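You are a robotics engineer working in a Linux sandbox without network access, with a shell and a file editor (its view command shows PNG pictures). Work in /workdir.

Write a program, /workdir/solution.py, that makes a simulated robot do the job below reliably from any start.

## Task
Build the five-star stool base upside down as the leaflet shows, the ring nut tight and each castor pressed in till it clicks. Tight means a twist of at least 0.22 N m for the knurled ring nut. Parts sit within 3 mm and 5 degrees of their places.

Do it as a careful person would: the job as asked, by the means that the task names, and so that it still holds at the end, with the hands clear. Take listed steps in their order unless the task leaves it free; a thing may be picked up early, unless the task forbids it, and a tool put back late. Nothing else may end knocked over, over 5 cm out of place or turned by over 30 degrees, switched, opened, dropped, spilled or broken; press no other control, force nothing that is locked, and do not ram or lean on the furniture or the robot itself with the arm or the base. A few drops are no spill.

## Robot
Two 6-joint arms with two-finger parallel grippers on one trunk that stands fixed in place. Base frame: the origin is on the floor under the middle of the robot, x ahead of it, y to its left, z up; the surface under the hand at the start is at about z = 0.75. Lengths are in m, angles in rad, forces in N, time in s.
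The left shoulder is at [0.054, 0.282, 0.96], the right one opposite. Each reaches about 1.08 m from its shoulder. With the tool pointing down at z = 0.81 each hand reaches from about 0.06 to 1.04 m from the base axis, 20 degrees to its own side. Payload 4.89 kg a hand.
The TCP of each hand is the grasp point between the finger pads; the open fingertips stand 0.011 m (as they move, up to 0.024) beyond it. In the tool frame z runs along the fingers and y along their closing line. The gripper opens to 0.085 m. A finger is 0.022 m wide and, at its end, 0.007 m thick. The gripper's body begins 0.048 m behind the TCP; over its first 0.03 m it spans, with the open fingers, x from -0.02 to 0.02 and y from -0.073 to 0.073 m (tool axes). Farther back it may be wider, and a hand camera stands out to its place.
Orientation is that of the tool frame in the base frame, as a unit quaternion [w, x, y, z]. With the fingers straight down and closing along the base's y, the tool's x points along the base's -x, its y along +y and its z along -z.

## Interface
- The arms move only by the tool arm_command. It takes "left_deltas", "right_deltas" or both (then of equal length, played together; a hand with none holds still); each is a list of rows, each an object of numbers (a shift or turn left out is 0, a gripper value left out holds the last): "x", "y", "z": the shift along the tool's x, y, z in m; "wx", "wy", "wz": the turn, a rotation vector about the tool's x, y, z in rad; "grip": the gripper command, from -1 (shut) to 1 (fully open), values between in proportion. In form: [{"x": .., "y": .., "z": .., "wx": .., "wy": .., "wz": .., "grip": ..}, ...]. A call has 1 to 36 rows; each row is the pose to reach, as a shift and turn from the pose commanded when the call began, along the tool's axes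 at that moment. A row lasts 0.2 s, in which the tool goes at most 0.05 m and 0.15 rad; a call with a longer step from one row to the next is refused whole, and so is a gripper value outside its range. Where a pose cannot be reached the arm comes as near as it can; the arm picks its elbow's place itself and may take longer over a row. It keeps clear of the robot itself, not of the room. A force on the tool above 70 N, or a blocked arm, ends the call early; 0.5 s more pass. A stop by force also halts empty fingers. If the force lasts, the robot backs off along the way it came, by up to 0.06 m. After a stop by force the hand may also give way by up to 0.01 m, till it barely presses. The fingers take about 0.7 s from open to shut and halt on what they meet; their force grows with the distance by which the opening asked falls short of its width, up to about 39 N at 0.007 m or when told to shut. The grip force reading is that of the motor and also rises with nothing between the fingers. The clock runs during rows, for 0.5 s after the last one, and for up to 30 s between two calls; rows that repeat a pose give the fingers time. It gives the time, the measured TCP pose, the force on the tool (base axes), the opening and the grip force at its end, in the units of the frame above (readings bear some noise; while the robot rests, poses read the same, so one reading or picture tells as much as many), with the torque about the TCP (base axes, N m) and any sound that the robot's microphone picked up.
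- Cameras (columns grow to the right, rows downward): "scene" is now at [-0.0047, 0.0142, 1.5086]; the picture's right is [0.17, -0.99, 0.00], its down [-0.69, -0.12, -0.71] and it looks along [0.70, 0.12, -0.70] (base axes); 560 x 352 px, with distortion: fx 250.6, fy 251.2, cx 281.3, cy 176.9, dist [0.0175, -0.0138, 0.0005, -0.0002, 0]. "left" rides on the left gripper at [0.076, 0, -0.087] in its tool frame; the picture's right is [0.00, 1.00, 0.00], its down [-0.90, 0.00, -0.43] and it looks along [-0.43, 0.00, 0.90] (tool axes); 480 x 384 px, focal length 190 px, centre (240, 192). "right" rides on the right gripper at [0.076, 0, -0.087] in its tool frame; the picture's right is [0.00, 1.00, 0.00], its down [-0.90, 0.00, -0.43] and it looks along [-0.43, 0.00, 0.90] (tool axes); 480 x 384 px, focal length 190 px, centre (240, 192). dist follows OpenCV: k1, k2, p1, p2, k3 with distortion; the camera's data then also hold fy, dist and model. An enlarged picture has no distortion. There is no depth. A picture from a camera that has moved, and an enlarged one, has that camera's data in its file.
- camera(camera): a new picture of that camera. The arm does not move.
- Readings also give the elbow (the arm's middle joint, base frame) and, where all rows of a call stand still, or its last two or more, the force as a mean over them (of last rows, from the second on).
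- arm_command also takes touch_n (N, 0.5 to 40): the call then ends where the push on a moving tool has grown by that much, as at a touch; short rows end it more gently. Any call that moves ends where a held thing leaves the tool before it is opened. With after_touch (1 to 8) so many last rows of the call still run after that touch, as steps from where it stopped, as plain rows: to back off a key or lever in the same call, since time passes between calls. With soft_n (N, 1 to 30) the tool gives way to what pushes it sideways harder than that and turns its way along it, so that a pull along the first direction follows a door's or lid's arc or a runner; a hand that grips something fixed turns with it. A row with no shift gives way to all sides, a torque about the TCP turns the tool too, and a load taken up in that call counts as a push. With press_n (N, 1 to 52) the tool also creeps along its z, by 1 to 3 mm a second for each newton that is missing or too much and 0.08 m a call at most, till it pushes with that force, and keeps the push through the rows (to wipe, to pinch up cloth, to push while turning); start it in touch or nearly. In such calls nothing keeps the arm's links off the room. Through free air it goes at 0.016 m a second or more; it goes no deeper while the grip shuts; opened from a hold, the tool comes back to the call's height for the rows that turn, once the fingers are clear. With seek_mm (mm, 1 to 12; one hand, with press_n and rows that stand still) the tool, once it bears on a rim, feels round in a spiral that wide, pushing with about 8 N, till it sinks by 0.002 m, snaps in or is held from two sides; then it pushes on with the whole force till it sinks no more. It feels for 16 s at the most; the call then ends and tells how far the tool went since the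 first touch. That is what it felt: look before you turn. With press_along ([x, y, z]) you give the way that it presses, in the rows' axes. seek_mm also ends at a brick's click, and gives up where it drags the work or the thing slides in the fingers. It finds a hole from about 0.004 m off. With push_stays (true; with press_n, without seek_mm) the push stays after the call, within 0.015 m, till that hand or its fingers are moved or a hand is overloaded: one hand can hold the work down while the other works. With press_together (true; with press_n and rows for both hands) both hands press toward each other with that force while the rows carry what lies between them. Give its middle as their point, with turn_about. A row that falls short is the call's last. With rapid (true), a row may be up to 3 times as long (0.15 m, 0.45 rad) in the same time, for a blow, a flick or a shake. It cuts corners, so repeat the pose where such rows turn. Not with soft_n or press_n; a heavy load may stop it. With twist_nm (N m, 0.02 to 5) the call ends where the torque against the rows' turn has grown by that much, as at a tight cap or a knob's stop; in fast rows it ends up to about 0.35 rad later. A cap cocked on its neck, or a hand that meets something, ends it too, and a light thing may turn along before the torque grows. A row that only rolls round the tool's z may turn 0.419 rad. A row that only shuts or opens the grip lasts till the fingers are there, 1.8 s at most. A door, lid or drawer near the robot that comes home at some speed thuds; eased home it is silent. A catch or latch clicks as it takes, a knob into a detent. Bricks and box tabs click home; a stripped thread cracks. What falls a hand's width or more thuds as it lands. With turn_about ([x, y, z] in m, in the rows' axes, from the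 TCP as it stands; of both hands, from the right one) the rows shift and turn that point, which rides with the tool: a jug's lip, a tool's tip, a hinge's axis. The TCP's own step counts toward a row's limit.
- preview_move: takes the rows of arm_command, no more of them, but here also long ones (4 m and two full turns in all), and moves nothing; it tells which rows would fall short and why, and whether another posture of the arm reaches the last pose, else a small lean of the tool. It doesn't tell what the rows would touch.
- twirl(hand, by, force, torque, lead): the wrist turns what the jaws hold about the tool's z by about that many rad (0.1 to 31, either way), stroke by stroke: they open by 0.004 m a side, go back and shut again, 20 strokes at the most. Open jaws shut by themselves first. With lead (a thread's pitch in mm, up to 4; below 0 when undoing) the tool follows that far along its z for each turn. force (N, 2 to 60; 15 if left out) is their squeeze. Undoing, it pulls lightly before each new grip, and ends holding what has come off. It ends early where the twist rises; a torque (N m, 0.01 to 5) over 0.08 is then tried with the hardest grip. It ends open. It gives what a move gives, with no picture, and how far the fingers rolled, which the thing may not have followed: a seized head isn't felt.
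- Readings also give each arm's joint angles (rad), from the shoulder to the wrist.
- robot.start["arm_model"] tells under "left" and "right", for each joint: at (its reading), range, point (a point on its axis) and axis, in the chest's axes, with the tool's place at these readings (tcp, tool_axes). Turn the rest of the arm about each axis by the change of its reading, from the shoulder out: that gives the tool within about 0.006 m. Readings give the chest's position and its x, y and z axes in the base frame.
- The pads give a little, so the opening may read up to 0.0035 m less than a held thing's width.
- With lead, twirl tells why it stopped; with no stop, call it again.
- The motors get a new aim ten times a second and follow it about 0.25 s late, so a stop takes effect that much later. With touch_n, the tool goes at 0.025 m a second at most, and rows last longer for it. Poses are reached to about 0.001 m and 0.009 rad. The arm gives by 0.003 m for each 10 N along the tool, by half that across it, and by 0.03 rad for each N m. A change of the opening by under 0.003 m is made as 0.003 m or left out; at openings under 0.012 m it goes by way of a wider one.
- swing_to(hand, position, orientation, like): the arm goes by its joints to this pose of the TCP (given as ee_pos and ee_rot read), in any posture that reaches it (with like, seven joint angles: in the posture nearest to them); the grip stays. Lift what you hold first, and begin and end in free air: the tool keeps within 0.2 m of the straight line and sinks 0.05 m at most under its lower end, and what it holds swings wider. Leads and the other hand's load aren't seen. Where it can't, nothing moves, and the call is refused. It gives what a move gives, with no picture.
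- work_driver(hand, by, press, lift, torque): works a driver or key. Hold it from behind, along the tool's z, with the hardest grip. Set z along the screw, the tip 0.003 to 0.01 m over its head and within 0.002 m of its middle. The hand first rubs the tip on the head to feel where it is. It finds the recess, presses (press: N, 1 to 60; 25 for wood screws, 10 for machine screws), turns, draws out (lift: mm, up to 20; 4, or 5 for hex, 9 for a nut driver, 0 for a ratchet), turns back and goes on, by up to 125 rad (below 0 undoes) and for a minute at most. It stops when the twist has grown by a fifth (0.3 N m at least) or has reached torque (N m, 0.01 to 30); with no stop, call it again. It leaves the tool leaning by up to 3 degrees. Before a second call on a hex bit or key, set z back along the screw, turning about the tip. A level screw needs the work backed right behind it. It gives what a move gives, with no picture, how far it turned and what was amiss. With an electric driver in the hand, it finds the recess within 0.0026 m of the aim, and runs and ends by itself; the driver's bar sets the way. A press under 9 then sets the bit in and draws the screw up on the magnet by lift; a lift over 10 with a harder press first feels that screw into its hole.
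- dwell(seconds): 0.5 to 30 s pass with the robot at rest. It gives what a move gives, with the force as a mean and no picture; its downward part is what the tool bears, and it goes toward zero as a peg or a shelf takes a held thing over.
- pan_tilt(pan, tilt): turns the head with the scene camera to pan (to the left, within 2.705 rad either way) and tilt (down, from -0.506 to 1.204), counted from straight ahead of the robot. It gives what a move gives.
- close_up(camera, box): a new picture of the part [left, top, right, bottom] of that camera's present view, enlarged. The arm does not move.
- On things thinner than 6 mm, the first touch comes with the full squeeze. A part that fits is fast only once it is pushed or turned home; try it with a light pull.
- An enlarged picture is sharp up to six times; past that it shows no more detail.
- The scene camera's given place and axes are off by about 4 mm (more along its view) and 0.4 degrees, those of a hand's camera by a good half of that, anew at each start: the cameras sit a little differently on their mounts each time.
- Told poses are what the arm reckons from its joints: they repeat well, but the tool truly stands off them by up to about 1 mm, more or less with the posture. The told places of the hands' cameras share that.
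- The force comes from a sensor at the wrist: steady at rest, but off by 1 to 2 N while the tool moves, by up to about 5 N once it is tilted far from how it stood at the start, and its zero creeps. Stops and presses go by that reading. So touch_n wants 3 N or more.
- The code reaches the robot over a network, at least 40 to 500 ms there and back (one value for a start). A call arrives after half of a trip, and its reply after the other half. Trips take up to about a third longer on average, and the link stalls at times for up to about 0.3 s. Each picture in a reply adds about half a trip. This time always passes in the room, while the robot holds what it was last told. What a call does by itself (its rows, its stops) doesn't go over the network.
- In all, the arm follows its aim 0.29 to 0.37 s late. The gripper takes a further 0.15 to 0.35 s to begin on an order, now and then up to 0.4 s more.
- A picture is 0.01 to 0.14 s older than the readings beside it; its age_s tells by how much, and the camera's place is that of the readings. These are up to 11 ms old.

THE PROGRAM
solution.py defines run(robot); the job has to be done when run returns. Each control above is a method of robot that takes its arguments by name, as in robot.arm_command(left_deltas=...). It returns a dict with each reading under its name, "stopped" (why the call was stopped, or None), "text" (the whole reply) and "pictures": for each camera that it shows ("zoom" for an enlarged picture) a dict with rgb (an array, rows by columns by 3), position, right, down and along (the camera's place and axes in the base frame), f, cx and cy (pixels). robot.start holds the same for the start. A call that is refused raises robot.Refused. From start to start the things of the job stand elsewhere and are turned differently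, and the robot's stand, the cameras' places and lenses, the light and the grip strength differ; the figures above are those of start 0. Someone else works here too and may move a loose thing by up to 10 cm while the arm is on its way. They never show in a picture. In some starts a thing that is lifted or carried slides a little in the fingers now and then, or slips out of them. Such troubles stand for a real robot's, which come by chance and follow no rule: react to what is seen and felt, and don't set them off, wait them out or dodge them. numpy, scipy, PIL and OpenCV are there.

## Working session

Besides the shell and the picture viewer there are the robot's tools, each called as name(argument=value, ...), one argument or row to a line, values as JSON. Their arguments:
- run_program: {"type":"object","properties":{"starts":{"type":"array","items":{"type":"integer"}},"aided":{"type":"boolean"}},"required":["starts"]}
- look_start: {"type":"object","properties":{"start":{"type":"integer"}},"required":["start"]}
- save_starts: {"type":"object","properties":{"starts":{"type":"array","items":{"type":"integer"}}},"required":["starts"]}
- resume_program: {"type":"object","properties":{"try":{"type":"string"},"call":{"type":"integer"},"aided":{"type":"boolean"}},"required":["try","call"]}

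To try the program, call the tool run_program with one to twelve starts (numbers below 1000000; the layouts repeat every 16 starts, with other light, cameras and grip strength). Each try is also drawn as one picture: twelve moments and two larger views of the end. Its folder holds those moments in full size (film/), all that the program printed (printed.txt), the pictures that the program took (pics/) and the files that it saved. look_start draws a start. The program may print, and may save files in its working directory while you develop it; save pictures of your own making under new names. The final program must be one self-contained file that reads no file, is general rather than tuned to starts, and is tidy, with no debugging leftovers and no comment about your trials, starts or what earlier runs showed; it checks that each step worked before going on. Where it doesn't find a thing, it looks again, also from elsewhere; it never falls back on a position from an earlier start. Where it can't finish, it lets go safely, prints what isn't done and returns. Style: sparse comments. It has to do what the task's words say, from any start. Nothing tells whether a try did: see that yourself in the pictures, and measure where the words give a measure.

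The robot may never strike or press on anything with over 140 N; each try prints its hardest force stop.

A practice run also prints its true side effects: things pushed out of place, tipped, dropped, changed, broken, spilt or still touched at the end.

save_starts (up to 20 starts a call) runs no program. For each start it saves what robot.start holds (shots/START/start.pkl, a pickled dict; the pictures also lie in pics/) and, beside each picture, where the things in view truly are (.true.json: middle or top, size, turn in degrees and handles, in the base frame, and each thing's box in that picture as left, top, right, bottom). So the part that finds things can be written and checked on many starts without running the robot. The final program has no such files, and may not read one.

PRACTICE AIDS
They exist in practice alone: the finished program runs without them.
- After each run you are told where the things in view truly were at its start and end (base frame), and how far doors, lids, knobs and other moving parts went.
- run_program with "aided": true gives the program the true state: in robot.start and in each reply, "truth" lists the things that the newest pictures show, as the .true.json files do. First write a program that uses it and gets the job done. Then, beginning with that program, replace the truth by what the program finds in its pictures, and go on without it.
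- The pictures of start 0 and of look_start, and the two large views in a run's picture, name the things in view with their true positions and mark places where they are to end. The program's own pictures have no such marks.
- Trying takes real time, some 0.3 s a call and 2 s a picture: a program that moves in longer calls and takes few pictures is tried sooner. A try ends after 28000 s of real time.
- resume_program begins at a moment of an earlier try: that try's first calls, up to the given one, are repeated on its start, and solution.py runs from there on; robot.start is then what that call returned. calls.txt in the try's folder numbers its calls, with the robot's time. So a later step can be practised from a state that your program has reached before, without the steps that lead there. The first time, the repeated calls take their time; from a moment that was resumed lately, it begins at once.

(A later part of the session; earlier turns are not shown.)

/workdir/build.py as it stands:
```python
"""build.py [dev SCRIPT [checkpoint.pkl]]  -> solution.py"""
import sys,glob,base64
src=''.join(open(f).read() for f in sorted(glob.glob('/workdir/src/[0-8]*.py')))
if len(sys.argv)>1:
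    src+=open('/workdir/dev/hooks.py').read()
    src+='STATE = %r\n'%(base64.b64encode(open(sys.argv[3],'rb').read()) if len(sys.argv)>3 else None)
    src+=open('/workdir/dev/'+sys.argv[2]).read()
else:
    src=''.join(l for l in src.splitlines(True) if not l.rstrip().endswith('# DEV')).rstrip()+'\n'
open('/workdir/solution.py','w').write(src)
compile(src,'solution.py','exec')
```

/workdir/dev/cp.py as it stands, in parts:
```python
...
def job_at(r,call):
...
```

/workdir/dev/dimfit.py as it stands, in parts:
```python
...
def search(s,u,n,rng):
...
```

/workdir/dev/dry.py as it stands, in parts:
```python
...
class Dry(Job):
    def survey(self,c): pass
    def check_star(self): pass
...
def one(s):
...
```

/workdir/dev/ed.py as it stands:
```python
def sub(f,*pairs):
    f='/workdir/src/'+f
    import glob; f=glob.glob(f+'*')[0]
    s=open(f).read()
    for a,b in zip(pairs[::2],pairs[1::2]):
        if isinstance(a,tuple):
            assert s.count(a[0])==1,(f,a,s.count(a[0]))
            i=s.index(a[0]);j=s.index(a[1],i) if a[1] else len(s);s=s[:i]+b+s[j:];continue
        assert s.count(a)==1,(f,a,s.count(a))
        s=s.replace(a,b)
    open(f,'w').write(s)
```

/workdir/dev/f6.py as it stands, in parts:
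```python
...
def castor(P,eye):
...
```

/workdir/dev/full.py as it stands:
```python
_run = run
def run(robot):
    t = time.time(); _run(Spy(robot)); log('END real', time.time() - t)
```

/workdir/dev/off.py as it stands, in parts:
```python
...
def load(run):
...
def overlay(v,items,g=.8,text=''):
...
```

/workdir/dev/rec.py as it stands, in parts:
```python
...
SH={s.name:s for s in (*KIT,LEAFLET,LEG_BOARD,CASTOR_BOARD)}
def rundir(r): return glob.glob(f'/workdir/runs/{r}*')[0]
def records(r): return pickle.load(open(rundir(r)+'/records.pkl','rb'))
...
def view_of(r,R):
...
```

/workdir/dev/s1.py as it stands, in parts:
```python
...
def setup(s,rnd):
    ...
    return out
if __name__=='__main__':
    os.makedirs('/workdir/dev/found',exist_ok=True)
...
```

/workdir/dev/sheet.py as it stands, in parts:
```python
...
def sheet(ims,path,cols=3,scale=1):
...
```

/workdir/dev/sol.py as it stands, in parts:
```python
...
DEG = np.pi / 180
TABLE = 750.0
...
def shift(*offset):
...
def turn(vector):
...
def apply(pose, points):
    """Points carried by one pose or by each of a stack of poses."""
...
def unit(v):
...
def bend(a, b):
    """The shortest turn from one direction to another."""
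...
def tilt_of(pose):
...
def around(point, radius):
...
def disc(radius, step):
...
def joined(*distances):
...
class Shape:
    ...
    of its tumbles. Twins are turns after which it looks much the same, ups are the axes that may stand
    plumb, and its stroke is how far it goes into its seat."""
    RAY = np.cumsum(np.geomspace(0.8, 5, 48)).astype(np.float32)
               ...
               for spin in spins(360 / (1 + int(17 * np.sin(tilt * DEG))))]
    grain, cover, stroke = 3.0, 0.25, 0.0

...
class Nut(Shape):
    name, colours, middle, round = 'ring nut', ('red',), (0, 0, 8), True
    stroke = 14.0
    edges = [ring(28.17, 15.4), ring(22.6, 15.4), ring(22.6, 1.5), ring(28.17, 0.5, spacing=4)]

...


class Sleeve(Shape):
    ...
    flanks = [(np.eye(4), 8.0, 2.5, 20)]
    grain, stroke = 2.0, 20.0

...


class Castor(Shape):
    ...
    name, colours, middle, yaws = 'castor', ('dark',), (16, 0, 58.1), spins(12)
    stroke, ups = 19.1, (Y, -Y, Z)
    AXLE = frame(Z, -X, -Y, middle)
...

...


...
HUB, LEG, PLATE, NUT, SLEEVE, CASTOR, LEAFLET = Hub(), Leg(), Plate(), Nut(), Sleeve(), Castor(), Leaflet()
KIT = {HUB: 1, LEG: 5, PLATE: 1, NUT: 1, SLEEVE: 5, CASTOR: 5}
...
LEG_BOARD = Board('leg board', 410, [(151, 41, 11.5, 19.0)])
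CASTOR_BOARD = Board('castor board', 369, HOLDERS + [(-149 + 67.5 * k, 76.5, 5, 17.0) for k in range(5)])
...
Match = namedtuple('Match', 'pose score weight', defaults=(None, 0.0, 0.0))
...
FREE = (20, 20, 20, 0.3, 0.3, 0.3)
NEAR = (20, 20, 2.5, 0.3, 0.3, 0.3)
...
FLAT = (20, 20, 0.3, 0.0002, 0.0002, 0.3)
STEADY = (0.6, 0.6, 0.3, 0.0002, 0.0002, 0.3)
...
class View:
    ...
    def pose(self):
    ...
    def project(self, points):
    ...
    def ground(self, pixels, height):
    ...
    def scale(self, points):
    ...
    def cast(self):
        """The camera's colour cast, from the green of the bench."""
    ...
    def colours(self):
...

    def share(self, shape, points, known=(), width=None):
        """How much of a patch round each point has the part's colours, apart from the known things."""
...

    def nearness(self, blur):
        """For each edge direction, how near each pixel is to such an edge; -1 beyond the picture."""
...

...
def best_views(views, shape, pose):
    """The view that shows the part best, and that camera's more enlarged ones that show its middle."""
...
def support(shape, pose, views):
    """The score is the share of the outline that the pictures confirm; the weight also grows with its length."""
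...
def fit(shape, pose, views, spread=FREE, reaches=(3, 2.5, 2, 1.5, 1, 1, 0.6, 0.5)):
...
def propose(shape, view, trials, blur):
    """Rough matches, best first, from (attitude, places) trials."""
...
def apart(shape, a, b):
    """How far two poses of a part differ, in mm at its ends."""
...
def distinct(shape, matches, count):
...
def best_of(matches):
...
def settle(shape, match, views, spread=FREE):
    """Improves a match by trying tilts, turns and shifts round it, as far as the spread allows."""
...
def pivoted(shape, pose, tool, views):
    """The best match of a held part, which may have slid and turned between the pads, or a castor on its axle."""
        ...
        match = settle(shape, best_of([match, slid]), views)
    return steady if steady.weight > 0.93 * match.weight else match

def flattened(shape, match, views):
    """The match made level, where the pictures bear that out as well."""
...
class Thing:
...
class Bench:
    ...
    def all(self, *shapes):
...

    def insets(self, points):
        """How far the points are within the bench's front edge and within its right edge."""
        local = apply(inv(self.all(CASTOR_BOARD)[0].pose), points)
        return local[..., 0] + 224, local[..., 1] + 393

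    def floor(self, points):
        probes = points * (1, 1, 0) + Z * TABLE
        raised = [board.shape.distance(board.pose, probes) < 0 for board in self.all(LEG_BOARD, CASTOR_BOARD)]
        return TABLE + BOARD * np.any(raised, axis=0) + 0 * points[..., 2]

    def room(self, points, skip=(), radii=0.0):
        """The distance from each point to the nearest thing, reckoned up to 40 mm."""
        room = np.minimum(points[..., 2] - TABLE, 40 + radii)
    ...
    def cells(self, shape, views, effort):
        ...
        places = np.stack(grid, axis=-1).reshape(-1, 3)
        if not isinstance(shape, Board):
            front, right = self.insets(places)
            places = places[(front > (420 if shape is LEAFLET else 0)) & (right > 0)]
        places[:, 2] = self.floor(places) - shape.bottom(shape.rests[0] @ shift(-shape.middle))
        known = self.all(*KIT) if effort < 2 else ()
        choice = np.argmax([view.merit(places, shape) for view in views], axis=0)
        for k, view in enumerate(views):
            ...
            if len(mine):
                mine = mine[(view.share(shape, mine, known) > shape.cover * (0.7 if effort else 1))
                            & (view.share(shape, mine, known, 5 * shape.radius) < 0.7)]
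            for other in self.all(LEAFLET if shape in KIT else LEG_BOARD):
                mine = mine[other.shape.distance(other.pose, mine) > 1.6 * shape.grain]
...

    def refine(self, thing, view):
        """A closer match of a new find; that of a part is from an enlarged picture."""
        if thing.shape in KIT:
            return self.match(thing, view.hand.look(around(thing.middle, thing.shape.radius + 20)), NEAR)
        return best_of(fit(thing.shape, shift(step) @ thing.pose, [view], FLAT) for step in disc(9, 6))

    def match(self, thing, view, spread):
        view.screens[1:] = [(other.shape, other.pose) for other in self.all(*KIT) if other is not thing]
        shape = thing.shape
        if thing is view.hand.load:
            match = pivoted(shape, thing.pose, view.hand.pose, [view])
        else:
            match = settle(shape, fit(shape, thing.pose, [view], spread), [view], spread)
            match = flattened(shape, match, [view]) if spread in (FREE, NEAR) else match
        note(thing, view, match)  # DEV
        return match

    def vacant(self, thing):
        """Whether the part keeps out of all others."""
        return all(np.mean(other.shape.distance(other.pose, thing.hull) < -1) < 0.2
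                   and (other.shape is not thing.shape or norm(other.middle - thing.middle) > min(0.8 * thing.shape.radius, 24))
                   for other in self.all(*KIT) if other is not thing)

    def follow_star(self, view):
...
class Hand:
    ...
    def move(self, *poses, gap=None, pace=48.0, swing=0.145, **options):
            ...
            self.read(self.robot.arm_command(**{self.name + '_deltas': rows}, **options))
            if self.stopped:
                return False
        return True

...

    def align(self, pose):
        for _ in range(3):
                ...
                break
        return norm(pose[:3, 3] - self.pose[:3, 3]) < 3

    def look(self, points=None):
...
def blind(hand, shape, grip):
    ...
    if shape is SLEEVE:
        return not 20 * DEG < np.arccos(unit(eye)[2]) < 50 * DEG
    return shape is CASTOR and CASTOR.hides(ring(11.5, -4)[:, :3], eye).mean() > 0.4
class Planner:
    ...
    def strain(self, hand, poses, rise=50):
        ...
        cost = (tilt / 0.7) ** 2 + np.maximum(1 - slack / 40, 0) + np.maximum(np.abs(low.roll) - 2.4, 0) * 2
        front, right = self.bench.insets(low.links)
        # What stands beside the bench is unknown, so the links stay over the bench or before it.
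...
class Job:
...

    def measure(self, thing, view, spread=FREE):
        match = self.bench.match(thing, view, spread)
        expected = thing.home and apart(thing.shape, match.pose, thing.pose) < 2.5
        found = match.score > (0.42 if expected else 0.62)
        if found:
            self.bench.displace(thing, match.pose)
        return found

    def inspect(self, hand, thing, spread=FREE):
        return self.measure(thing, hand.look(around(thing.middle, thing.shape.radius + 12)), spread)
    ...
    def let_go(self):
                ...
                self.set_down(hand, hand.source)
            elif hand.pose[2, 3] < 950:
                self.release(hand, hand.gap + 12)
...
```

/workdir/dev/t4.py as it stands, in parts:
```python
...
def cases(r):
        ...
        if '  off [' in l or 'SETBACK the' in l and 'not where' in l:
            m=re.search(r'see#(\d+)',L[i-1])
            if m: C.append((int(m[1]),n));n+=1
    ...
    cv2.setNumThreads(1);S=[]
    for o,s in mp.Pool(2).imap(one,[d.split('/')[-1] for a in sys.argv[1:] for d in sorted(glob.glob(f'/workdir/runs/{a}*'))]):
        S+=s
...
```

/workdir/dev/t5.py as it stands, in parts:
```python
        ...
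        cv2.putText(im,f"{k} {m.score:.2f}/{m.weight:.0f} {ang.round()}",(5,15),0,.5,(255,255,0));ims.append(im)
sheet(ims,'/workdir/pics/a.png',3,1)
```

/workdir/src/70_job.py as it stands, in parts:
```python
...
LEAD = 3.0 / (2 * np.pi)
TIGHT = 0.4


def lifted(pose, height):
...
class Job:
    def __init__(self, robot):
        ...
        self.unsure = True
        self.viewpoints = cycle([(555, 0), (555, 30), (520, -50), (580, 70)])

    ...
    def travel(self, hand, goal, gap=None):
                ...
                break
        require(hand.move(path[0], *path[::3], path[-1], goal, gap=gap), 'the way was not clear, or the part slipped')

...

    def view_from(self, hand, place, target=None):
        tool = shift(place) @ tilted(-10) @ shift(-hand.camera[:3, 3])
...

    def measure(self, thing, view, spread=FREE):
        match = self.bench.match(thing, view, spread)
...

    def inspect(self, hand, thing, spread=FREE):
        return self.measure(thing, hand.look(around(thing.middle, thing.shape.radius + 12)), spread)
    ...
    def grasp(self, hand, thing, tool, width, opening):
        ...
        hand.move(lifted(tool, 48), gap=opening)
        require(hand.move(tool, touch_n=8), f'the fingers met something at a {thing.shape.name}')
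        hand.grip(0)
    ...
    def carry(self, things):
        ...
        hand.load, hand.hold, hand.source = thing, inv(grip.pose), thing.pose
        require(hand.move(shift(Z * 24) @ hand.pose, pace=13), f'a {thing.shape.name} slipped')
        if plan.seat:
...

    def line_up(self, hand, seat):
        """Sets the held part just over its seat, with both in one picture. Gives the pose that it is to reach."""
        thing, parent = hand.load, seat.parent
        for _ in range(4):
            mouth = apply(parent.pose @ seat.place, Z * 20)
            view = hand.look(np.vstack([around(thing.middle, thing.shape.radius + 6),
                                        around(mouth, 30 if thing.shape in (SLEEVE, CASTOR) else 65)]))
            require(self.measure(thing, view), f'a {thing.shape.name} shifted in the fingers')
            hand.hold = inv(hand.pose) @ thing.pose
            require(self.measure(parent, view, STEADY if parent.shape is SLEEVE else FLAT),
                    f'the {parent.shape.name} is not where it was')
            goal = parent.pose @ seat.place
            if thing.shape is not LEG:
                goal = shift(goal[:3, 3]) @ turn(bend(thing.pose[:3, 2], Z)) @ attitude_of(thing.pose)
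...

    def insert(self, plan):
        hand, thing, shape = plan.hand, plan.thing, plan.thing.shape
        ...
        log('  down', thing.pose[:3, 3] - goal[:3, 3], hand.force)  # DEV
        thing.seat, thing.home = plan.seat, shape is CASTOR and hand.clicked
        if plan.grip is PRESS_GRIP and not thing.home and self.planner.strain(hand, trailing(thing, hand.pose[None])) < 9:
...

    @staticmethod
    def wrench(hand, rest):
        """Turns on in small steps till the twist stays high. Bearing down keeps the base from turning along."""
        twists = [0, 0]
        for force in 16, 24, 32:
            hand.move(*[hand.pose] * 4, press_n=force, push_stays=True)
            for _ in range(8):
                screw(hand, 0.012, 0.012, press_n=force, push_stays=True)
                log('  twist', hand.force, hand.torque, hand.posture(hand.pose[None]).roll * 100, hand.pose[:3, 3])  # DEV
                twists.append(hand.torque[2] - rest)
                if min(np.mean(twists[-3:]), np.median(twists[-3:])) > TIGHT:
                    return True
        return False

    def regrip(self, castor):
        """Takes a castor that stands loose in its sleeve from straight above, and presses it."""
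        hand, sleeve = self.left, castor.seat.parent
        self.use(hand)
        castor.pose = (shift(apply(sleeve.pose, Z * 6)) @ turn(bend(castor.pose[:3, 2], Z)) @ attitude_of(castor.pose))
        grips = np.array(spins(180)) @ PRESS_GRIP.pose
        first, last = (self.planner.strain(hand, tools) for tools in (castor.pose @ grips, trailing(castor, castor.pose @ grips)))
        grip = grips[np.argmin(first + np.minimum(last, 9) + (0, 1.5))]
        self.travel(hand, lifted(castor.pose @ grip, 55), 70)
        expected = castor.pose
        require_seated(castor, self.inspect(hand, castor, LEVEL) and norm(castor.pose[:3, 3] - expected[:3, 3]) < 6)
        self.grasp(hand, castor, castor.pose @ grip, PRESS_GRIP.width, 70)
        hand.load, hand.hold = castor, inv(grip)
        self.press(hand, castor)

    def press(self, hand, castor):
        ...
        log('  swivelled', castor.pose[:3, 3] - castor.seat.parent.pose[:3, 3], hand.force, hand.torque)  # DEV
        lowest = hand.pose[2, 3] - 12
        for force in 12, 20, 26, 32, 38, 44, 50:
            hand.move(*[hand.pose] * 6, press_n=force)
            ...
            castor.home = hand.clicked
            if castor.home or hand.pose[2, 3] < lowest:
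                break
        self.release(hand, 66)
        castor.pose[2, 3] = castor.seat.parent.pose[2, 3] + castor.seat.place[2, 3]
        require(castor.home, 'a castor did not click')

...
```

```bash
cd /workdir/dev && export OMP_NUM_THREADS=1 OPENBLAS_NUM_THREADS=1 && cat surv.py; cat > t6.py <<'E'
from cp import *
job=job_at('021_start59',400)
for x,z,yaw,tilt in [(555,1280,0,10),(800,1230,90,20),(800,1230,90,25),(780,1240,120,25),(800,1240,150,30),(850,1240,150,35),(800,1240,-150,30),(700,1250,90,15),(780,1240,-120,25)]:
  out=f'{x} {z} {yaw} {tilt}: '
  for hand,y in (job.left,470),(job.right,-150):
    tool=shift(x,y,z)@turn(Y*-tilt*DEG)@turn(Z*yaw*hand.side*DEG)@DOWN@shift(-hand.camera[:3,3])
    p=hand.posture(tool[None]);cam=tool@hand.camera
    P=np.array([(a,y+b,770) for a in (530,1050) for b in (-330,330)]);l=apply(inv(cam),P);px=l[:,:2]/l[:,2:]*190
    out+=f' | slack {p.slack[0]:.0f} roll {p.roll[0]:.1f} strain {job.planner.strain(hand,tool[None],0)[0]:.1f} axis {cam[:2,2].round(2)} inset {((240,192)-np.abs(px)).min(1).round()}'
  print(out)
E
python3 t6.py
```

```text
def run(robot):
    t = time.time(); job = Job(Spy(robot)); job.planner.due = HUB
    for k in range(3):
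        try:
            job.take_stock(); break
        except Setback as e: log('SETBACK', e)
    checkpoint(job); log('HAVE', [len(job.bench.all(s)) for s in (*KIT, LEAFLET)])
    log('END real', time.time() - t)
555 1280 0 10:  | slack 181 roll -0.3 strain 0.1 axis [0.58 0.  ] inset [ 43.  43. 151. 151.] | slack 137 roll -0.2 strain 0.1 axis [ 0.58 -0.  ] inset [ 43.  43. 151. 151.]
800 1230 90 20:  | slack 114 roll 1.2 strain 0.2 axis [0.31 0.43] inset [-314.   66. -110.  168.] | slack 102 roll -1.7 strain 0.2 axis [ 0.31 -0.43] inset [  66. -316.  168. -110.]
800 1230 90 25:  | slack 129 roll 1.2 strain 0.4 axis [0.38 0.43] inset [-420.   39. -107.  169.] | slack 117 roll -1.7 strain 0.4 axis [ 0.38 -0.43] inset [  39. -422.  169. -107.]
780 1240 120 25:  | slack 179 roll 1.7 strain 0.4 axis [0.19 0.37] inset [-152.   73.  -80.  175.] | slack 162 roll -2.2 strain 0.4 axis [ 0.19 -0.37] inset [  74. -152.  175.  -80.]
800 1240 150 30:  | slack 208 roll 2.3 strain 0.6 axis [0.13 0.21] inset [-43.  37.  27. 146.] | slack 178 roll -2.8 strain 1.3 axis [ 0.13 -0.21] inset [ 37. -43. 146.  27.]
850 1240 150 35:  | slack 179 roll 2.3 strain 0.8 axis [0.22 0.21] inset [-100.  -11.   66.  161.] | slack 148 roll -2.7 strain 1.4 axis [ 0.21 -0.21] inset [ -10. -100.  161.   65.]
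800 1240 -150 30:  | slack 212 roll -2.8 strain 1.4 axis [ 0.13 -0.21] inset [ 37. -43. 146.  27.] | slack 148 roll 2.4 strain 0.6 axis [0.13 0.21] inset [-43.  37.  27. 146.]
700 1250 90 15:  | slack 167 roll 1.2 strain 0.1 axis [0.23 0.43] inset [-189.  135.  -91.  174.] | slack 155 roll -1.7 strain 0.1 axis [ 0.23 -0.43] inset [ 135. -190.  174.  -91.]
780 1240 -120 25:  | slack 186 roll -2.3 strain 0.4 axis [ 0.19 -0.37] inset [  73. -152.  175.  -80.] | slack 113 roll 1.8 strain 0.4 axis [0.19 0.37] inset [-153.   73.  -80.  175.]
```

```bash
cd /workdir/dev && export OMP_NUM_THREADS=1 OPENBLAS_NUM_THREADS=1 && cat > e1.py <<'E'
from ed import sub
sub('30',
"    return steady if steady.weight > 0.93 * match.weight else match",
"    doubt = 0.05 + 0.3 * norm(bend(match.pose[:3, 2], steady.pose[:3, 2]))\n    return steady if steady.weight > (1 - doubt) * match.weight else match",
('    def share(self','    def nearness('),'''    def silhouette(self, points):
        hull = cv2.convexHull(np.int32(self.project(points)))
        return cv2.fillConvexPoly(np.zeros(self.rgb.shape[:2], np.uint8), hull, 1) > 0

    def tinted(self, shape):
        return np.any([self.colours[colour] for colour in shape.colours], axis=0)

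    def share(self, shape, points, within=True, width=None):
        """How much of a patch round each point has the part's colours."""
        side = int((width or min(2 * shape.radius, 56)) * self.scale(points.mean(axis=0))) | 1
        u, v = np.clip(np.rint(self.project(points)), 0, self.size - 1).astype(int).T
        return cv2.blur(np.float32(self.tinted(shape) & within), (min(side, 999),) * 2)[v, u]

    def contrast(self, shape, pose):
        """How much more of its colours the part shows than its surroundings do."""
        inside = self.silhouette(apply(pose, shape.edges[:, :3]))
        outside = self.silhouette(around(apply(pose, shape.middle), shape.radius + 6)) & ~inside
        inner, outer = (self.tinted(shape)[part].sum() / (part.sum() + 1) for part in (inside, outside))
        return inner - outer

''')
sub('40',
('    def insets(','    def floor('),'''    def insets(self, points):
        """How far the points are within the bench's front, right, back and left edges."""
        x, y, _ = np.moveaxis(apply(inv(self.all(CASTOR_BOARD)[0].pose), points), -1, 0)
        return x + 224, y + 393, 420 - x, 1000 - y

    def bare(self, view, known):
        """Where the view shows the bench's top, and none of the known things."""
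        rows, columns = np.indices(view.rgb.shape[:2])
        inset = joined(*self.insets(view.ground(np.column_stack([columns.ravel(), rows.ravel()]), TABLE)))
        return (inset.reshape(rows.shape) > 0) & ~np.any([view.silhouette(thing.hull) for thing in known], axis=0)

''',
('        if not isinstance(shape, Board):','        places[:, 2] = self.floor'),'''        if shape is LEAFLET:
            places = places[self.insets(places)[0] > 420]
''',
"        known = self.all(*KIT) if effort < 2 else ()\n","        known = self.all(LEAFLET, *KIT) if effort < 2 else self.all(LEAFLET)\n",
('                mine = mine[(view.share(shape, mine, known)','            for other in self.all(LEAFLET if'),
'''                bare = shape not in KIT or self.bare(view, known)
                mine = mine[(view.share(shape, mine, bare) > shape.cover * (0.7 if effort else 1))
                            & (view.share(shape, mine, bare, 5 * shape.radius) < 0.7)]
''',
('    def refine(','    def vacant('),'''    def refine(self, thing, view):
        """A closer match of a new find; that of a part is from an enlarged picture."""
        if thing.shape not in KIT:
            return best_of(fit(thing.shape, shift(step) @ thing.pose, [view], FLAT) for step in disc(9, 6))
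        view = view.hand.look(around(thing.middle, thing.shape.radius + 20))
        match = self.match(thing, view, NEAR)
        # A sleeve is so plain that print or a bevel can pass for one.
        mirage = thing.shape is SLEEVE and match.weight < 45 and view.contrast(SLEEVE, match.pose) < 0.33
        return Match(match.pose) if mirage else match

    def match(self, thing, view, spread):
        view.screens[1:] = [(other.shape, other.pose) for other in self.all(*KIT) if other is not thing]
        shape = thing.shape
        if thing is view.hand.load:
            match = pivoted(shape, thing.pose, view.hand.pose, [view])
        else:
            match = best_of(fit(shape, shift(step) @ thing.pose, [view], spread) for step in disc(5 * (spread is STEADY), 1.6))
            match = settle(shape, match, [view], spread)
            match = flattened(shape, match, [view]) if spread in (FREE, NEAR) else match
        note(thing, view, match)  # DEV
        return match

''')
sub('50',
'''            if self.stopped:
                return False
''','''            if self.load and 'left the tool' in str(self.stopped):
                name, self.load = self.load.shape.name, None
                raise Setback(f'a {name} slipped out of the fingers')
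            if self.stopped:
                return False
''',
"        return norm(pose[:3, 3] - self.pose[:3, 3]) < 3\n","        return self.at(pose)\n",
"    def align(self, pose):","    def at(self, pose):\n        return norm(pose[:3, 3] - self.pose[:3, 3]) < 3\n\n    def align(self, pose):")
sub('60',"front, right = self.bench.insets(low.links)","front, right, *_ = self.bench.insets(low.links)",
"not 20 * DEG < np.arccos(unit(eye)[2]) < 50 * DEG","not 28 * DEG < np.arccos(unit(eye)[2]) < 50 * DEG")
sub('20',
"    plumb, and its stroke is how far it goes into its seat.\"\"\"","    plumb. Its stroke is how far it goes into its seat; the fingers may leave it proud by so much.\"\"\"",
"    grain, cover, stroke = 3.0, 0.25, 0.0","    grain, cover, stroke, proud = 3.0, 0.25, 0.0, 3.0",
"    stroke = 14.0","    stroke, proud = 14.0, 10.5",
"    grain, stroke = 2.0, 20.0","    grain, stroke, proud = 2.0, 20.0, 10.5",
"    stroke, ups = 19.1, (Y, -Y, Z)","    stroke, proud, ups = 19.1, 8.0, (Y, -Y, Z)")
sub('70',
"cycle([(555, 0), (555, 30), (520, -50), (580, 70)])","cycle(VIEWPOINTS)",
"TIGHT = 0.4\n","TIGHT = 0.4\nVIEWPOINTS = [(555, 470, -150), (555, 500, -120), (720, 320, -180), (540, 420, -200), (720, 540, 30), (580, 540, -80)]\n",
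"'the way was not clear, or the part slipped'","'the way was not clear'",
('    def view_from(','    def survey('),'''    def view_from(self, hand, place, target=None, tilt=-10):
        tool = shift(place) @ tilted(tilt) @ shift(-hand.camera[:3, 3])
        self.travel(hand, tool if target is None else self.planner.eased(hand, tool, target), OPEN)

    def overview(self):
        """Wide and enlarged pictures of the whole bench, each time from other viewpoints."""
        wide, tiles = [], []
        x, *across = next(self.viewpoints)
        for hand, y, middle in sorted(zip(self.hands, across, (490, -130)), key=lambda entry: entry[0].parked):
            self.park(hand, False)
            self.view_from(hand, (x, y, 1446 - 0.3 * x), tilt=x / 16 - 45)
            wide.append(hand.look())
            hand.cast = wide[-1].cast()
            tiles += [hand.look(np.array([(ahead, middle + side + half, TABLE + 20) for half in (-215, 215)]))
                      for ahead in (625, 900) for side in (-160, 160)]
        return wide, tiles

''',
('    def measure(','    def inspect('),'''    def measure(self, thing, view, spread=FREE, leeway=np.inf):
        match = self.bench.match(thing, view, spread)
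        moved = apart(thing.shape, match.pose, thing.pose)
        found = moved < leeway and match.score > (0.42 if thing.home and moved < 2.5 else 0.62)
        if found:
            self.bench.displace(thing, match.pose)
        return found

''',
"        require(hand.move(tool, touch_n=8), f'the fingers met something at a {thing.shape.name}')",
"        require(hand.move(tool, touch_n=8) and hand.at(tool), f'the fingers did not get round a {thing.shape.name}')",
"pace=13), f'a {thing.shape.name} slipped')","pace=13), f'a {thing.shape.name} is stuck')",
('    def line_up(','            goal = parent.pose @ seat.place'),'''    def line_up(self, hand, seat):
        """Sets the held part just over its seat, with both in one picture. Gives the pose that it is to reach.
        After the first look the part may hide its seat, so only small corrections of that are believed."""
        thing, parent = hand.load, seat.parent
        for later in False, True, True, True:
            mouth = apply(parent.pose @ seat.place, Z * 20)
            view = hand.look(np.vstack([around(thing.middle, thing.shape.radius + 6),
                                        around(mouth, 30 if thing.shape in (SLEEVE, CASTOR) else 65)]))
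            require(self.measure(thing, view), f'a {thing.shape.name} shifted in the fingers')
            hand.hold = inv(hand.pose) @ thing.pose
            seen = self.measure(parent, view, STEADY if parent.shape is SLEEVE else FLAT, 1.5 if later else np.inf)
            require(seen or later, f'the {parent.shape.name} is not where it was')
''',
('    def insert(','        thing.seat, thing.home = plan.seat'),'''    @staticmethod
    def lower(hand, goal):
        """Lets the held part down gently. Tells whether it went in as far as the fingers can take it."""
        thing, weight = hand.load, hand.force[2]
        hand.move(shift(Z * (-6 if thing.shape is NUT else -10)) @ hand.pose, pace=3.5)
        log('  enter', thing.pose[:3, 3] - goal[:3, 3], hand.force, weight)  # DEV
        if hand.force[2] - weight > 4:
            return False
        for touch in 6, 7, 9:
            hand.move(shift(Z * (goal[2, 3] - thing.pose[2, 3] - 2)) @ hand.pose, touch_n=touch)
            log('  down', thing.pose[:3, 3] - goal[:3, 3], hand.force)  # DEV
            if thing.pose[2, 3] - goal[2, 3] < thing.shape.proud:
                return True
        return False

    def insert(self, plan):
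        hand, thing, shape, goal = plan.hand, plan.thing, plan.thing.shape, plan.goal
        above = shift(Z * (shape.stroke + 16))
        self.travel(hand, above @ goal @ inv(hand.hold))
        for nudge in 0, 0, 1.8, -1.8:
            goal = self.line_up(hand, plan.seat)
            if nudge:
                hand.move(shift(unit((goal - hand.pose @ hand.camera)[:2, 3]) * nudge, 0) @ hand.pose)
            if self.lower(hand, goal):
                break
            hand.move(above @ goal @ inv(hand.hold), pace=10)
        else:
            raise Setback(f'a {shape.name} would not go in')
''',
('        first, last = (self.planner.strain(hand, tools)','        self.travel(hand, lifted(castor.pose @ grip, 55), 70)'),
'''        tools = castor.pose @ grips
        first, last = (np.abs(hand.posture(poses).roll) > 2.85 for poses in (tools, trailing(castor, tools)))
        grip = grips[np.argmin(4 * first + 2 * last + (0, 1))]
''',
"        lowest = hand.pose[2, 3] - 12\n","        level = castor.seat.parent.pose[2, 3] + castor.seat.place[2, 3]\n",
"hand.pose[2, 3] < lowest","castor.pose[2, 3] < level - 9",
"        castor.pose[2, 3] = castor.seat.parent.pose[2, 3] + castor.seat.place[2, 3]\n","        castor.pose[2, 3] = level\n")
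E
python3 e1.py; sed -i 's/\blevel = castor.seat/depth = castor.seat/; s/< level - 9/< depth - 9/; s/castor.pose\[2, 3\] = level$/castor.pose[2, 3] = depth/' ../src/70_job.py; grep -h "press [0-9]" ../runs/021*/log.txt ../runs/019*/log.txt | sed 's/.*press \([0-9]*\) \[\([^]]*\)\].*/\1 \2/' | awk '{print $4}' | sort -n | head -12 | xargs;  time python3 dry.py | grep -v seat
```

```text
-10.4 -9.21 -9.2 -9.1 -9.1 -8.99 1.97 2.22 2.31 2.4 2.46 2.54
16 lacking [0, 0, 0, 0, 0, 0]
   slee[796. -11.]/0 l c1.8 0>0 SPOT[639. 341.]/0 1s
   cast[1022. -106.]/90 r c8.4 30>30 SPOT[869.  49.]/90 3s
17 lacking [0, 0, 0, 0, 0, 0]
   slee[986. -11.]/0 l c4.0 30>30 SPOT[674. 388.]/0 0s
   cast[ 765. -222.]/90 l c6.0 15>15 SPOT[726. 358.]/90 3s
18 lacking [0, 0, 0, 0, 0, 0]
   slee[805. -21.]/0 l c1.8 0>0 SPOT[635. 290.]/0 1s
19 lacking [0, 0, 0, 0, 0, 0]
   cast[ 863. -113.]/90 l c4.9 15>15 SPOT[725. 373.]/90 3s
   cast[ 951. -164.]/90 r c7.4 15>15 SPOT[683.  11.]/90 3s
20 lacking [0, 0, 0, 0, 0, 0]
   slee[728.  13.]/80 r c4.9 30>50 SPOT[662. 357.]/0 0s
   cast[ 796. -219.]/90 r c6.1 0>0 SPOT[705. 100.]/90 3s
21 lacking [0, 0, 0, 0, 0, 0]
22 lacking [0, 0, 0, 0, 0, 0]
   slee[983.  -9.]/0 l c4.0 30>30 SPOT[661. 358.]/0 0s
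   cast[ 966. -150.]/92 r c8.4 34>42 SPOT[719.  43.]/90 2s
   slee[ 954. -110.]/80 r c9.2 20>20 SPOT[614. 211.]/80 0s
   slee[601. 218.]/80 r c5.1 40>40 SPOT[661. 358.]/0 0s
23 lacking [0, 0, 0, 0, 0, 0]
   ring[790. 369.]/0 l c3.4 0>0 SPOT[665. 340.]/0 0s
   slee[549. -94.]/79 r c5.4 39>40 SPOT[665. 340.]/0 0s
   cast[ 798. -256.]/90 l c5.7 30>30 SPOT[723. 356.]/90 3s
   cast[ 649. -220.]/85 l c5.2 7>0 SPOT[723. 356.]/90 3s
   cast[ 982. -166.]/90 r c7.9 15>15 SPOT[707.  63.]/90 2s
24 lacking [0, 0, 0, 0, 0, 0]
   slee[551.  24.]/79 l c5.1 29>50 SPOT[667. 442.]/0 0s
   cast[ 731. -154.]/90 l c4.7 0>0 SPOT[730.  80.]/90 3s
25 lacking [0, 0, 0, 0, 0, 0]
   cast[1002.  -90.]/90 r c7.8 30>30 SPOT[877.  30.]/90 3s
26 lacking [0, 0, 0, 0, 0, 1]
   cast[1019. -120.]/90 r c9.5 30>30 SPOT[696. 114.]/90 3s
   cast[ 742. -216.]/90 l c5.4 15>15 SPOT[916. 394.]/90 2s
   !!a castor was not found
   !!a castor was not found
   !!a castor was not found
   !!a castor was not found
   !!a castor was not found
   !!a castor was not found
27 lacking [0, 0, 0, 0, 0, 0]
   cast[ 976. -141.]/97 r c9.3 24>30 SPOT[629.  27.]/90 3s
28 lacking [0, 0, 0, 0, 0, 0]
   slee[773. -70.]/83 r c4.9 33>50 SPOT[636. 290.]/0 0s
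   cast[ 760. -325.]/90 r c5.4 15>15 SPOT[714. 306.]/90 3s
29 lacking [0, 0, 0, 0, 0, 0]
   slee[549. -93.]/80 l c5.1 30>50 SPOT[654. 384.]/0 0s
   slee[664.  15.]/79 l c4.7 39>40 SPOT[654. 384.]/0 0s
   cast[ 675. -154.]/107 l c6.0 1>0 SPOT[709. 348.]/108 3s
30 lacking [0, 0, 0, 0, 0, 0]
   slee[821. 123.]/0 l c1.9 0>0 SPOT[666. 492.]/0 1s
   cast[ 620. -123.]/90 l c4.1 0>0 SPOT[709. 129.]/90 3s
   cast[1002.  -31.]/90 l c8.0 42>42 SPOT[739. 142.]/90 4s
31 lacking [0, 0, 0, 0, 0, 0]
   slee[646.  25.]/81 l c4.9 31>50 SPOT[605. 410.]/0 0s
   cast[ 990. -124.]/90 r c6.7 30>30 SPOT[708.  28.]/90 2s
real	1m9.303s
user	2m9.664s
sys	0m2.631s
```

```bash
cd /workdir/dev && export OMP_NUM_THREADS=1 OPENBLAS_NUM_THREADS=1 && cat > e1.py <<'E'
from ed import sub
sub('70',
('    def measure(','    def inspect('),'''    def measure(self, thing, view, spread=FREE):
        match = self.bench.match(thing, view, spread)
        expected = thing.home and apart(thing.shape, match.pose, thing.pose) < 2.5
        found = match.score > (0.42 if expected else 0.62)
        if found:
            self.bench.displace(thing, match.pose)
        return found

''',
"        thing, parent = hand.load, seat.parent\n        for later in False, True, True, True:\n",
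"        thing, parent = hand.load, seat.parent\n        spread = STEADY if parent.shape is SLEEVE else FLAT\n        for look in range(4):\n",
('            seen = self.measure(parent, view','            goal = parent.pose @ seat.place'),'''            if look == 0:
                require(self.measure(parent, view, spread), f'the {parent.shape.name} is not where it was')
            else:
                pose, score, _ = self.bench.match(parent, view, spread)
                if score > 0.55 and norm(apply(pose @ seat.place, Z * 20) - mouth) < 1.5:
                    self.bench.displace(parent, pose)
''',
"            elif hand.pose[2, 3] < 950:","            elif hand.load or hand.pose[2, 3] < 950:")
E
python3 e1.py; time python3 s1.py 2>&1 | cut -c1-170 | grep -v "^ *$" | cut -d'|' -f1
```

```text
16/0 23s  
     BAD sleeve true [763. -91. 771.] tilt 0 got [766. -90. 771.] 17
17/0 25s  
18/0 20s  
     BAD sleeve true [ 770. -122.  771.] tilt 0 got [ 774. -122.  771.] 17
19/0 23s  
     BAD sleeve true [ 755. -104.  771.] tilt 0 got [ 759. -103.  770.] 18
20/0 27s  
     BAD sleeve true [736. -64. 771.] tilt 0 got [734. -63. 771.] 12
21/0 27s  
     BAD sleeve true [ 762. -221.  771.] tilt 0 got [ 765. -223.  771.] 19
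22/0 25s  
23/0 26s  
24/0 20s  
     BAD sleeve true [722.   0. 771.] tilt 0 got [725.   3. 771.] 20
25/0 20s  
26/0 22s  
     BAD sleeve true [684. -10. 771.] tilt 0 got [686.  -7. 771.] 16
27/0 20s  
     BAD sleeve true [736. -71. 771.] tilt 0 got [739. -69. 771.] 18
28/0 48s castor:4 
     BAD castor true [ 565. -301.  782.] tilt 95 got [ 756. -308.  777.] 90
29/0 21s  
30/0 21s  
     BAD leg true [779. 678. 777.] tilt 0 got [782. 677. 781.] 12
31/0 56s castor:4 
     BAD leg true [775. 574. 777.] tilt 0 got [778. 576. 781.] 14
real	4m2.790s
user	7m0.672s
sys	0m5.482s
```

```bash
cd /workdir/dev && export OMP_NUM_THREADS=1 OPENBLAS_NUM_THREADS=1 && cat > t6.py <<'E'
from s1 import *
def go(s):
    job,W,T=setup(s,0);L=[]
    sol.log=lambda *a:L.append(str(a[1:])) if 'castor'==a[2] and a[1]==0 else None
    sol.note=lambda t,v,m:L.append(f'   -> {m.score:.2f} {m.weight:.0f} {apply(m.pose,t.shape.middle).round()}') if t.shape is CASTOR and len(L)<14 else None
    job.planner.due=HUB
    job.survey({CASTOR:5})
    return '\n'.join(L[:14])
if __name__=='__main__':
    for o in mp.Pool(2).imap(go,[28,31]):print(o)
E
python3 t6.py | paste - - | cut -c1-200
cat > t7.py <<'E'
from cp import *
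import re,multiprocessing as mp
def one(r):
    L=open(rundir(r)+'/log.txt').read().split('\n');A=records(r);out=[];n=0
    for i,l in enumerate(L):
        if ' carry ' in l and (m:=re.search(r'see#(\d+)',L[i-1])):
            k=int(m[1]);R=A[k];v=view_of(r,R);sh=SH[R['shape']];n+=1
            b=Bench();b.things=[Thing(s,p) for s,p in v.screens[1:]];t=Thing(sh,R['before'])
            m=b.match(t,v,FREE);a,o=tilt_of(m.pose)/DEG,tilt_of(R['pose'])/DEG
            if apart(sh,m.pose,R['pose'])>2.5 or 3<a<30: out.append(f'{r} #{k} {sh.name} before {tilt_of(R["before"])/DEG:.0f} new {m.score:.2f}/{m.weight:.0f} {a:.0f} old {R["score"]:.2f}/{support(sh,R["pose"],[v]).weight:.0f} {o:.0f} apart {apart(sh,m.pose,R["pose"]):.1f}')
    return out
if __name__=='__main__':
    cv2.setNumThreads(1)
    for o in mp.Pool(2).imap(one,[d.split('/')[-1] for a in sys.argv[1:] for d in sorted(glob.glob(f'/workdir/runs/{a}*'))]):
        if o: print('\n'.join(o).replace('_start','/'),flush=True)
E
time python3 t7.py 019 021
```

```text
(0, 'castor', array([ 820., -213.,  819.]), 3, np.float64(0.83))	   -> 0.86 285 [ 821. -213.  817.]
(0, 'castor', array([ 932., -238.,  782.]), 90, np.float64(0.81))	   -> 0.81 269 [ 932. -239.  781.]
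(0, 'castor', array([ 748., -196.,  783.]), 91, np.float64(0.8))	   -> 0.81 230 [ 748. -197.  781.]
(0, 'castor', array([ 760., -326.,  776.]), 89, np.float64(0.79))	   -> 0.79 209 [ 760. -325.  777.]
(0, 'castor', array([659., 480., 784.]), 98, np.float64(0.51))	   -> 0.51 54 [659. 480. 783.]
(0, 'castor', array([677., 476., 796.]), 62, np.float64(0.51))	   -> 0.59 81 [677. 476. 797.]
(0, 'castor', array([653., 446., 783.]), 102, np.float64(0.5))	   -> 0.53 64 [651. 451. 783.]
(0, 'castor', array([ 866., -125.,  782.]), 90, np.float64(0.78))	   -> 0.77 238 [ 867. -125.  780.]
(0, 'castor', array([ 754., -208.,  783.]), 89, np.float64(0.73))	   -> 0.73 180 [ 754. -208.  781.]
(0, 'castor', array([724., -85., 782.]), 90, np.float64(0.7))	   -> 0.79 191 [725. -85. 781.]
(0, 'castor', array([ 990., -124.,  773.]), 89, np.float64(0.67))	   -> 0.68 154 [ 991. -124.  771.]
(0, 'castor', array([ 555., -190.,  774.]), 91, np.float64(0.63))	   -> 0.65 122 [ 555. -193.  773.]
(0, 'castor', array([ 555., -190.,  774.]), 91, np.float64(0.61))	   -> 0.78 209 [ 559. -190.  775.]
(0, 'castor', array([ 989., -125.,  774.]), 90, np.float64(0.59))	   -> 0.66 147 [ 991. -124.  772.]
019/20 #98 sleeve before 80 new 0.89/68 86 old 0.95/95 80 apart 5.2
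019/21 #52 ring nut before 13 new 0.95/189 14 old 0.95/189 14 apart 0.0
019/21 #106 castor before 0 new 0.83/181 3 old 0.85/180 3 apart 0.4
019/24 #48 retaining plate before 8 new 0.99/373 9 old 0.99/373 9 apart 0.0
019/24 #55 ring nut before 16 new 0.96/202 17 old 0.96/202 17 apart 0.0
019/24 #139 castor before 0 new 0.86/201 3 old 0.88/201 3 apart 0.1
019/25 #44 retaining plate before 8 new 0.98/344 9 old 0.98/344 9 apart 0.0
021/20 #135 sleeve before 80 new 0.92/71 85 old 0.95/96 80 apart 5.2
021/22 #146 castor before 0 new 0.89/217 3 old 0.90/217 3 apart 0.0
021/22 #153 castor before 3 new 0.83/169 0 old 0.91/189 7 apart 7.4
021/24 #71 retaining plate before 8 new 0.95/344 9 old 0.95/344 9 apart 0.0
021/24 #78 ring nut before 16 new 0.96/200 17 old 0.97/200 17 apart 0.0
021/24 #139 castor before 4 new 0.82/172 3 old 0.90/184 8 apart 12.1
021/51 #108 sleeve before 0 new 0.97/99 7 old 0.97/99 7 apart 0.0
021/51 #191 sleeve before 34 new 0.57/21 47 old 0.63/20 48 apart 13.0
021/58 #75 ring nut before 10 new 0.96/197 11 old 0.96/192 11 apart 0.0
021/59 #74 leg before 10 new 0.89/268 10 old 0.89/268 10 apart 0.0
021/59 #88 ring nut before 14 new 0.94/190 15 old 0.94/190 15 apart 0.0
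021/59 #137 sleeve before 0 new 0.90/92 10 old 0.90/86 15 apart 5.4
021/59 #191 castor before 0 new 0.78/158 2 old 0.80/130 11 apart 13.8
real	0m47.010s
user	1m29.913s
sys	0m1.288s
```

```bash
cd /workdir/dev && export OMP_NUM_THREADS=1 OPENBLAS_NUM_THREADS=1 && cat > t6.py <<'E'
from s1 import *
job,W,T=setup(28,0);sol.log=lambda *a:None
b=job.bench
for sh in LEG_BOARD,CASTOR_BOARD,LEAFLET:b.find(sh,1,W)
p=np.array([[565,-301,782.]])
v=best_views(T+W,CASTOR,shift(p[0]-CASTOR.middle))[0]
bare=b.bare(v,b.all(LEAFLET))
print(v.share(CASTOR,p),v.share(CASTOR,p,bare))
rough=[m for view,trials in b.searches(CASTOR,T+W,0) for m in distinct(CASTOR,propose(CASTOR,view,trials,1.5),2)]
rough.sort(key=lambda m:-m.score)
ims=[]
for i,m in enumerate(rough):
    mid=apply(m.pose,CASTOR.middle)
    if norm(mid-p[0])<35:
        f=fit(CASTOR,m.pose,best_views(T+W,CASTOR,m.pose),NEAR,3*np.array([1.3, 1, 0.8, 0.6, 0.5, 0.4, 0.3, 0.2]));print(i,mid.round(),m.score,f.score)
        if not ims: ims.append(overlay(v,[(CASTOR,f.pose)]))
im=np.uint8(v.rgb*(0.5+0.5*bare[...,None]));im[v.tinted(CASTOR)&bare]=(255,0,0)
sheet(ims+[im],'/workdir/pics/a.png',2,1.3)
E
python3 t6.py; grep -h "cand . castor" -A1 ../runs/020_start44/log.txt | tail -10 | cut -c1-150
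```

```text
[0.65] [0.65]
6 [ 555. -318.  774.] 0.6706593406593407 0.41964285714285715
7 [ 555. -318.  774.] 0.6469892473118279 0.47103274559193953
54 [ 552. -273.  774.] 0.4375824175824176 0.24199288256227758
56 [ 559. -273.  786.] 0.4339090909090909 0.3236151603498542
94 [ 576. -288.  784.] 0.36836363636363634 0.2916666666666667
109 [ 542. -326.  786.] 0.3522680412371134 0.35179640718562877
119 [ 577. -285.  795.] 0.345 0.22123893805309736
127 [ 576. -294.  784.] 0.33654545454545454 0.2465437788018433
136 [ 576. -291.  784.] 0.3329090909090909 0.2534246575342466
188 [ 540. -285.  775.] 0.24387755102040817 0.3022636484687084
190 [ 540. -288.  775.] 0.24333333333333332 0.2507082152974504
[56 t100 c39]   cand 0 castor [ 931. -240.  783.] 90 0.83
[57 t100 c39]   see#18 castor 0.91 moved [-0.39  0.16  0.39] [-0.04 -0.17  0.47] at [ 991.11 -238.43  783.27] tilt 90.0
[57 t100 c39]   cand 0 castor [ 820. -215.  819.] 3 0.82
[58 t100 c40]   see#19 castor 0.87 moved [-0.64  0.28  0.96] [ 0.12 -0.11  0.1 ] at [ 819.59 -195.59  763.19] tilt 3.13
[58 t100 c40]   cand 0 castor [ 748. -198.  782.] 90 0.76
[59 t100 c40]   see#20 castor 0.82 moved [-1.14 -0.02  2.13] [-0.54  0.51  1.4 ] at [ 774.52 -251.63  784.4 ] tilt 90.0
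[59 t100 c40]   cand 0 castor [ 761. -328.  776.] 88 0.74
[60 t100 c41]   see#21 castor 0.83 moved [-3.04  3.61  6.97] [1.63 0.48 0.39] at [ 730.55 -270.76  782.67] tilt 90.0
[60 t100 c41]   cand 0 castor [ 557. -319.  775.] 91 0.5
[61 t100 c41]   see#22 castor 0.81 moved [2.9  2.32 6.13] [ 74.88 152.34  11.51] at [ 565.39 -257.07  782.35] tilt 95.43
```

View /workdir/pics/a.png

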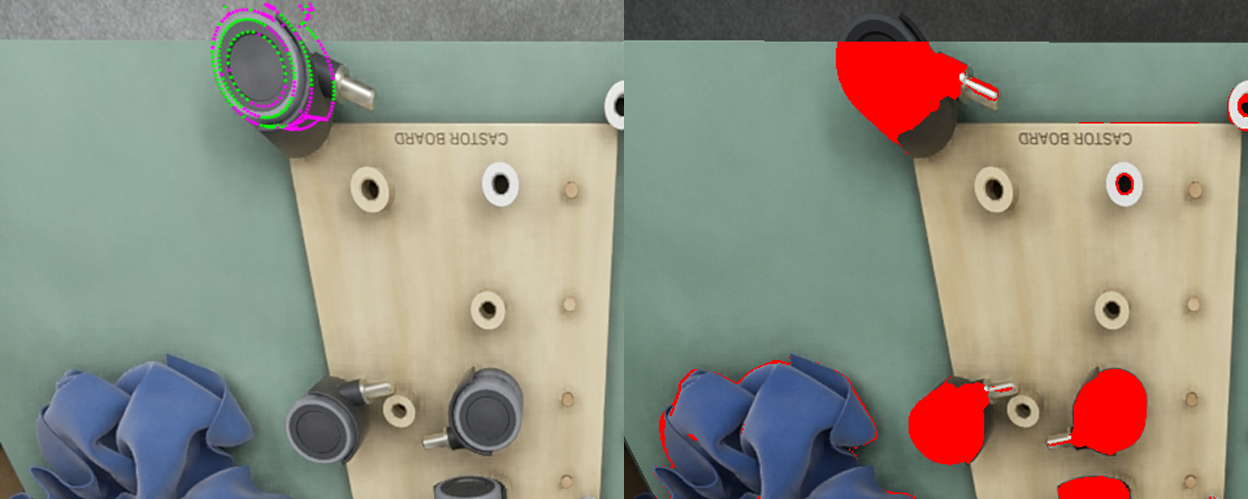

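```bash
cd /workdir/dev && export OMP_NUM_THREADS=1 OPENBLAS_NUM_THREADS=1 && cat > e1.py <<'E'
from ed import sub
sub('30',"        if match.score > 0.88:\n            break\n","")
E
python3 e1.py; cat > t8.py <<'E'
from cp import *
import re,multiprocessing as mp
def one(r):
    L=open(rundir(r)+'/log.txt').read().split('\n');A=records(r);out=[];T=[]
    for i,l in enumerate(L):
        if ' cand ' in l and 'board' not in l and 'leaflet' not in l and (m:=re.search(r'see#(\d+)',L[i+1])):
            k=int(m[1]);R=A[k];v=view_of(r,R);sh=SH[R['shape']]
            if R['score']<.66: continue
            b=Bench();b.things=[Thing(s,p) for s,p in v.screens[1:]];t=Thing(sh,R['before'])
            t0=time.process_time();m=b.match(t,v,NEAR);T.append(time.process_time()-t0);a,o=tilt_of(m.pose)/DEG,tilt_of(R['pose'])/DEG
            if apart(sh,m.pose,R['pose'])>8 or m.score<.73 or 6<a<30: out.append(f'{r} #{k} {sh.name} before {tilt_of(R["before"])/DEG:.0f} new {m.score:.2f}/{m.weight:.0f} {a:.0f} old {R["score"]:.2f}/{support(sh,R["pose"],[v]).weight:.0f} {o:.0f} apart {apart(sh,m.pose,R["pose"]):.1f}')
    return out,sum(T)
if __name__=='__main__':
    cv2.setNumThreads(1);TT=[]
    for o,t in mp.Pool(2).imap(one,[d.split('/')[-1] for a in sys.argv[1:] for d in sorted(glob.glob(f'/workdir/runs/{a}*'))]):
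        TT.append(round(t))
        if o: print('\n'.join(o).replace('_start','/'),flush=True)
    print(TT)
E
time python3 t8.py 020
```

```text
020/36 #25 sleeve before 1 new 0.98/92 11 old 0.93/86 0 apart 4.5
020/36 #29 sleeve before 82 new 0.68/46 82 old 0.74/47 82 apart 0.6
020/38 #30 sleeve before 80 new 0.64/54 80 old 0.71/53 80 apart 0.4
020/40 #23 retaining plate before 8 new 0.95/325 8 old 0.92/299 8 apart 5.4
020/40 #24 ring nut before 16 new 0.92/176 16 old 0.90/168 16 apart 2.0
020/42 #25 ring nut before 10 new 0.91/172 10 old 0.90/168 10 apart 1.1
020/47 #25 ring nut before 11 new 0.93/179 11 old 0.93/179 11 apart 0.0
[12, 9, 9, 8, 7, 9]
real	0m30.740s
user	0m55.105s
sys	0m0.563s
```

```bash
cd /workdir/dev && export OMP_NUM_THREADS=1 OPENBLAS_NUM_THREADS=1 && cat > e1.py <<'E'
from ed import sub
sub('40',"                if score > ((0.7, 0.66, 0.62)[effort] if shape in KIT else 0.6) and self.vacant(thing):",
"                if score > (0.6 if shape is SLEEVE or shape not in KIT else 0.7 - 0.04 * effort) and self.vacant(thing):")
E
python3 e1.py; python3 t7.py 019 021 | wc -l; python3 t4.py 021 | tail -8; cd ..; python3 build.py dev full.py
```

```text
18
('hub', False) 50 [0.55 0.64 0.88] [0.8 1.4 2. ]
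('hub', True) 53 [0.42 0.62 0.86] [0.3 0.7 1.4]
('leg', False) 42 [0.6  0.73 0.9 ] [1.6 2.8 3.6]
('leg', True) 54 [0.58 0.64 0.84] [0.3 0.6 0.7]
('retaining plate', False) 8 [0.74 0.74 0.87] [0.4 0.8 0.9]
('retaining plate', True) 8 [0.77 0.77 0.86] [0.2 0.4 0.4]
('sleeve', False) 42 [0.07 0.21 0.8 ] [0.7 1.4 1.7]
('sleeve', True) 58 [0.1  0.22 0.71] [0.2 0.4 0.6]
```

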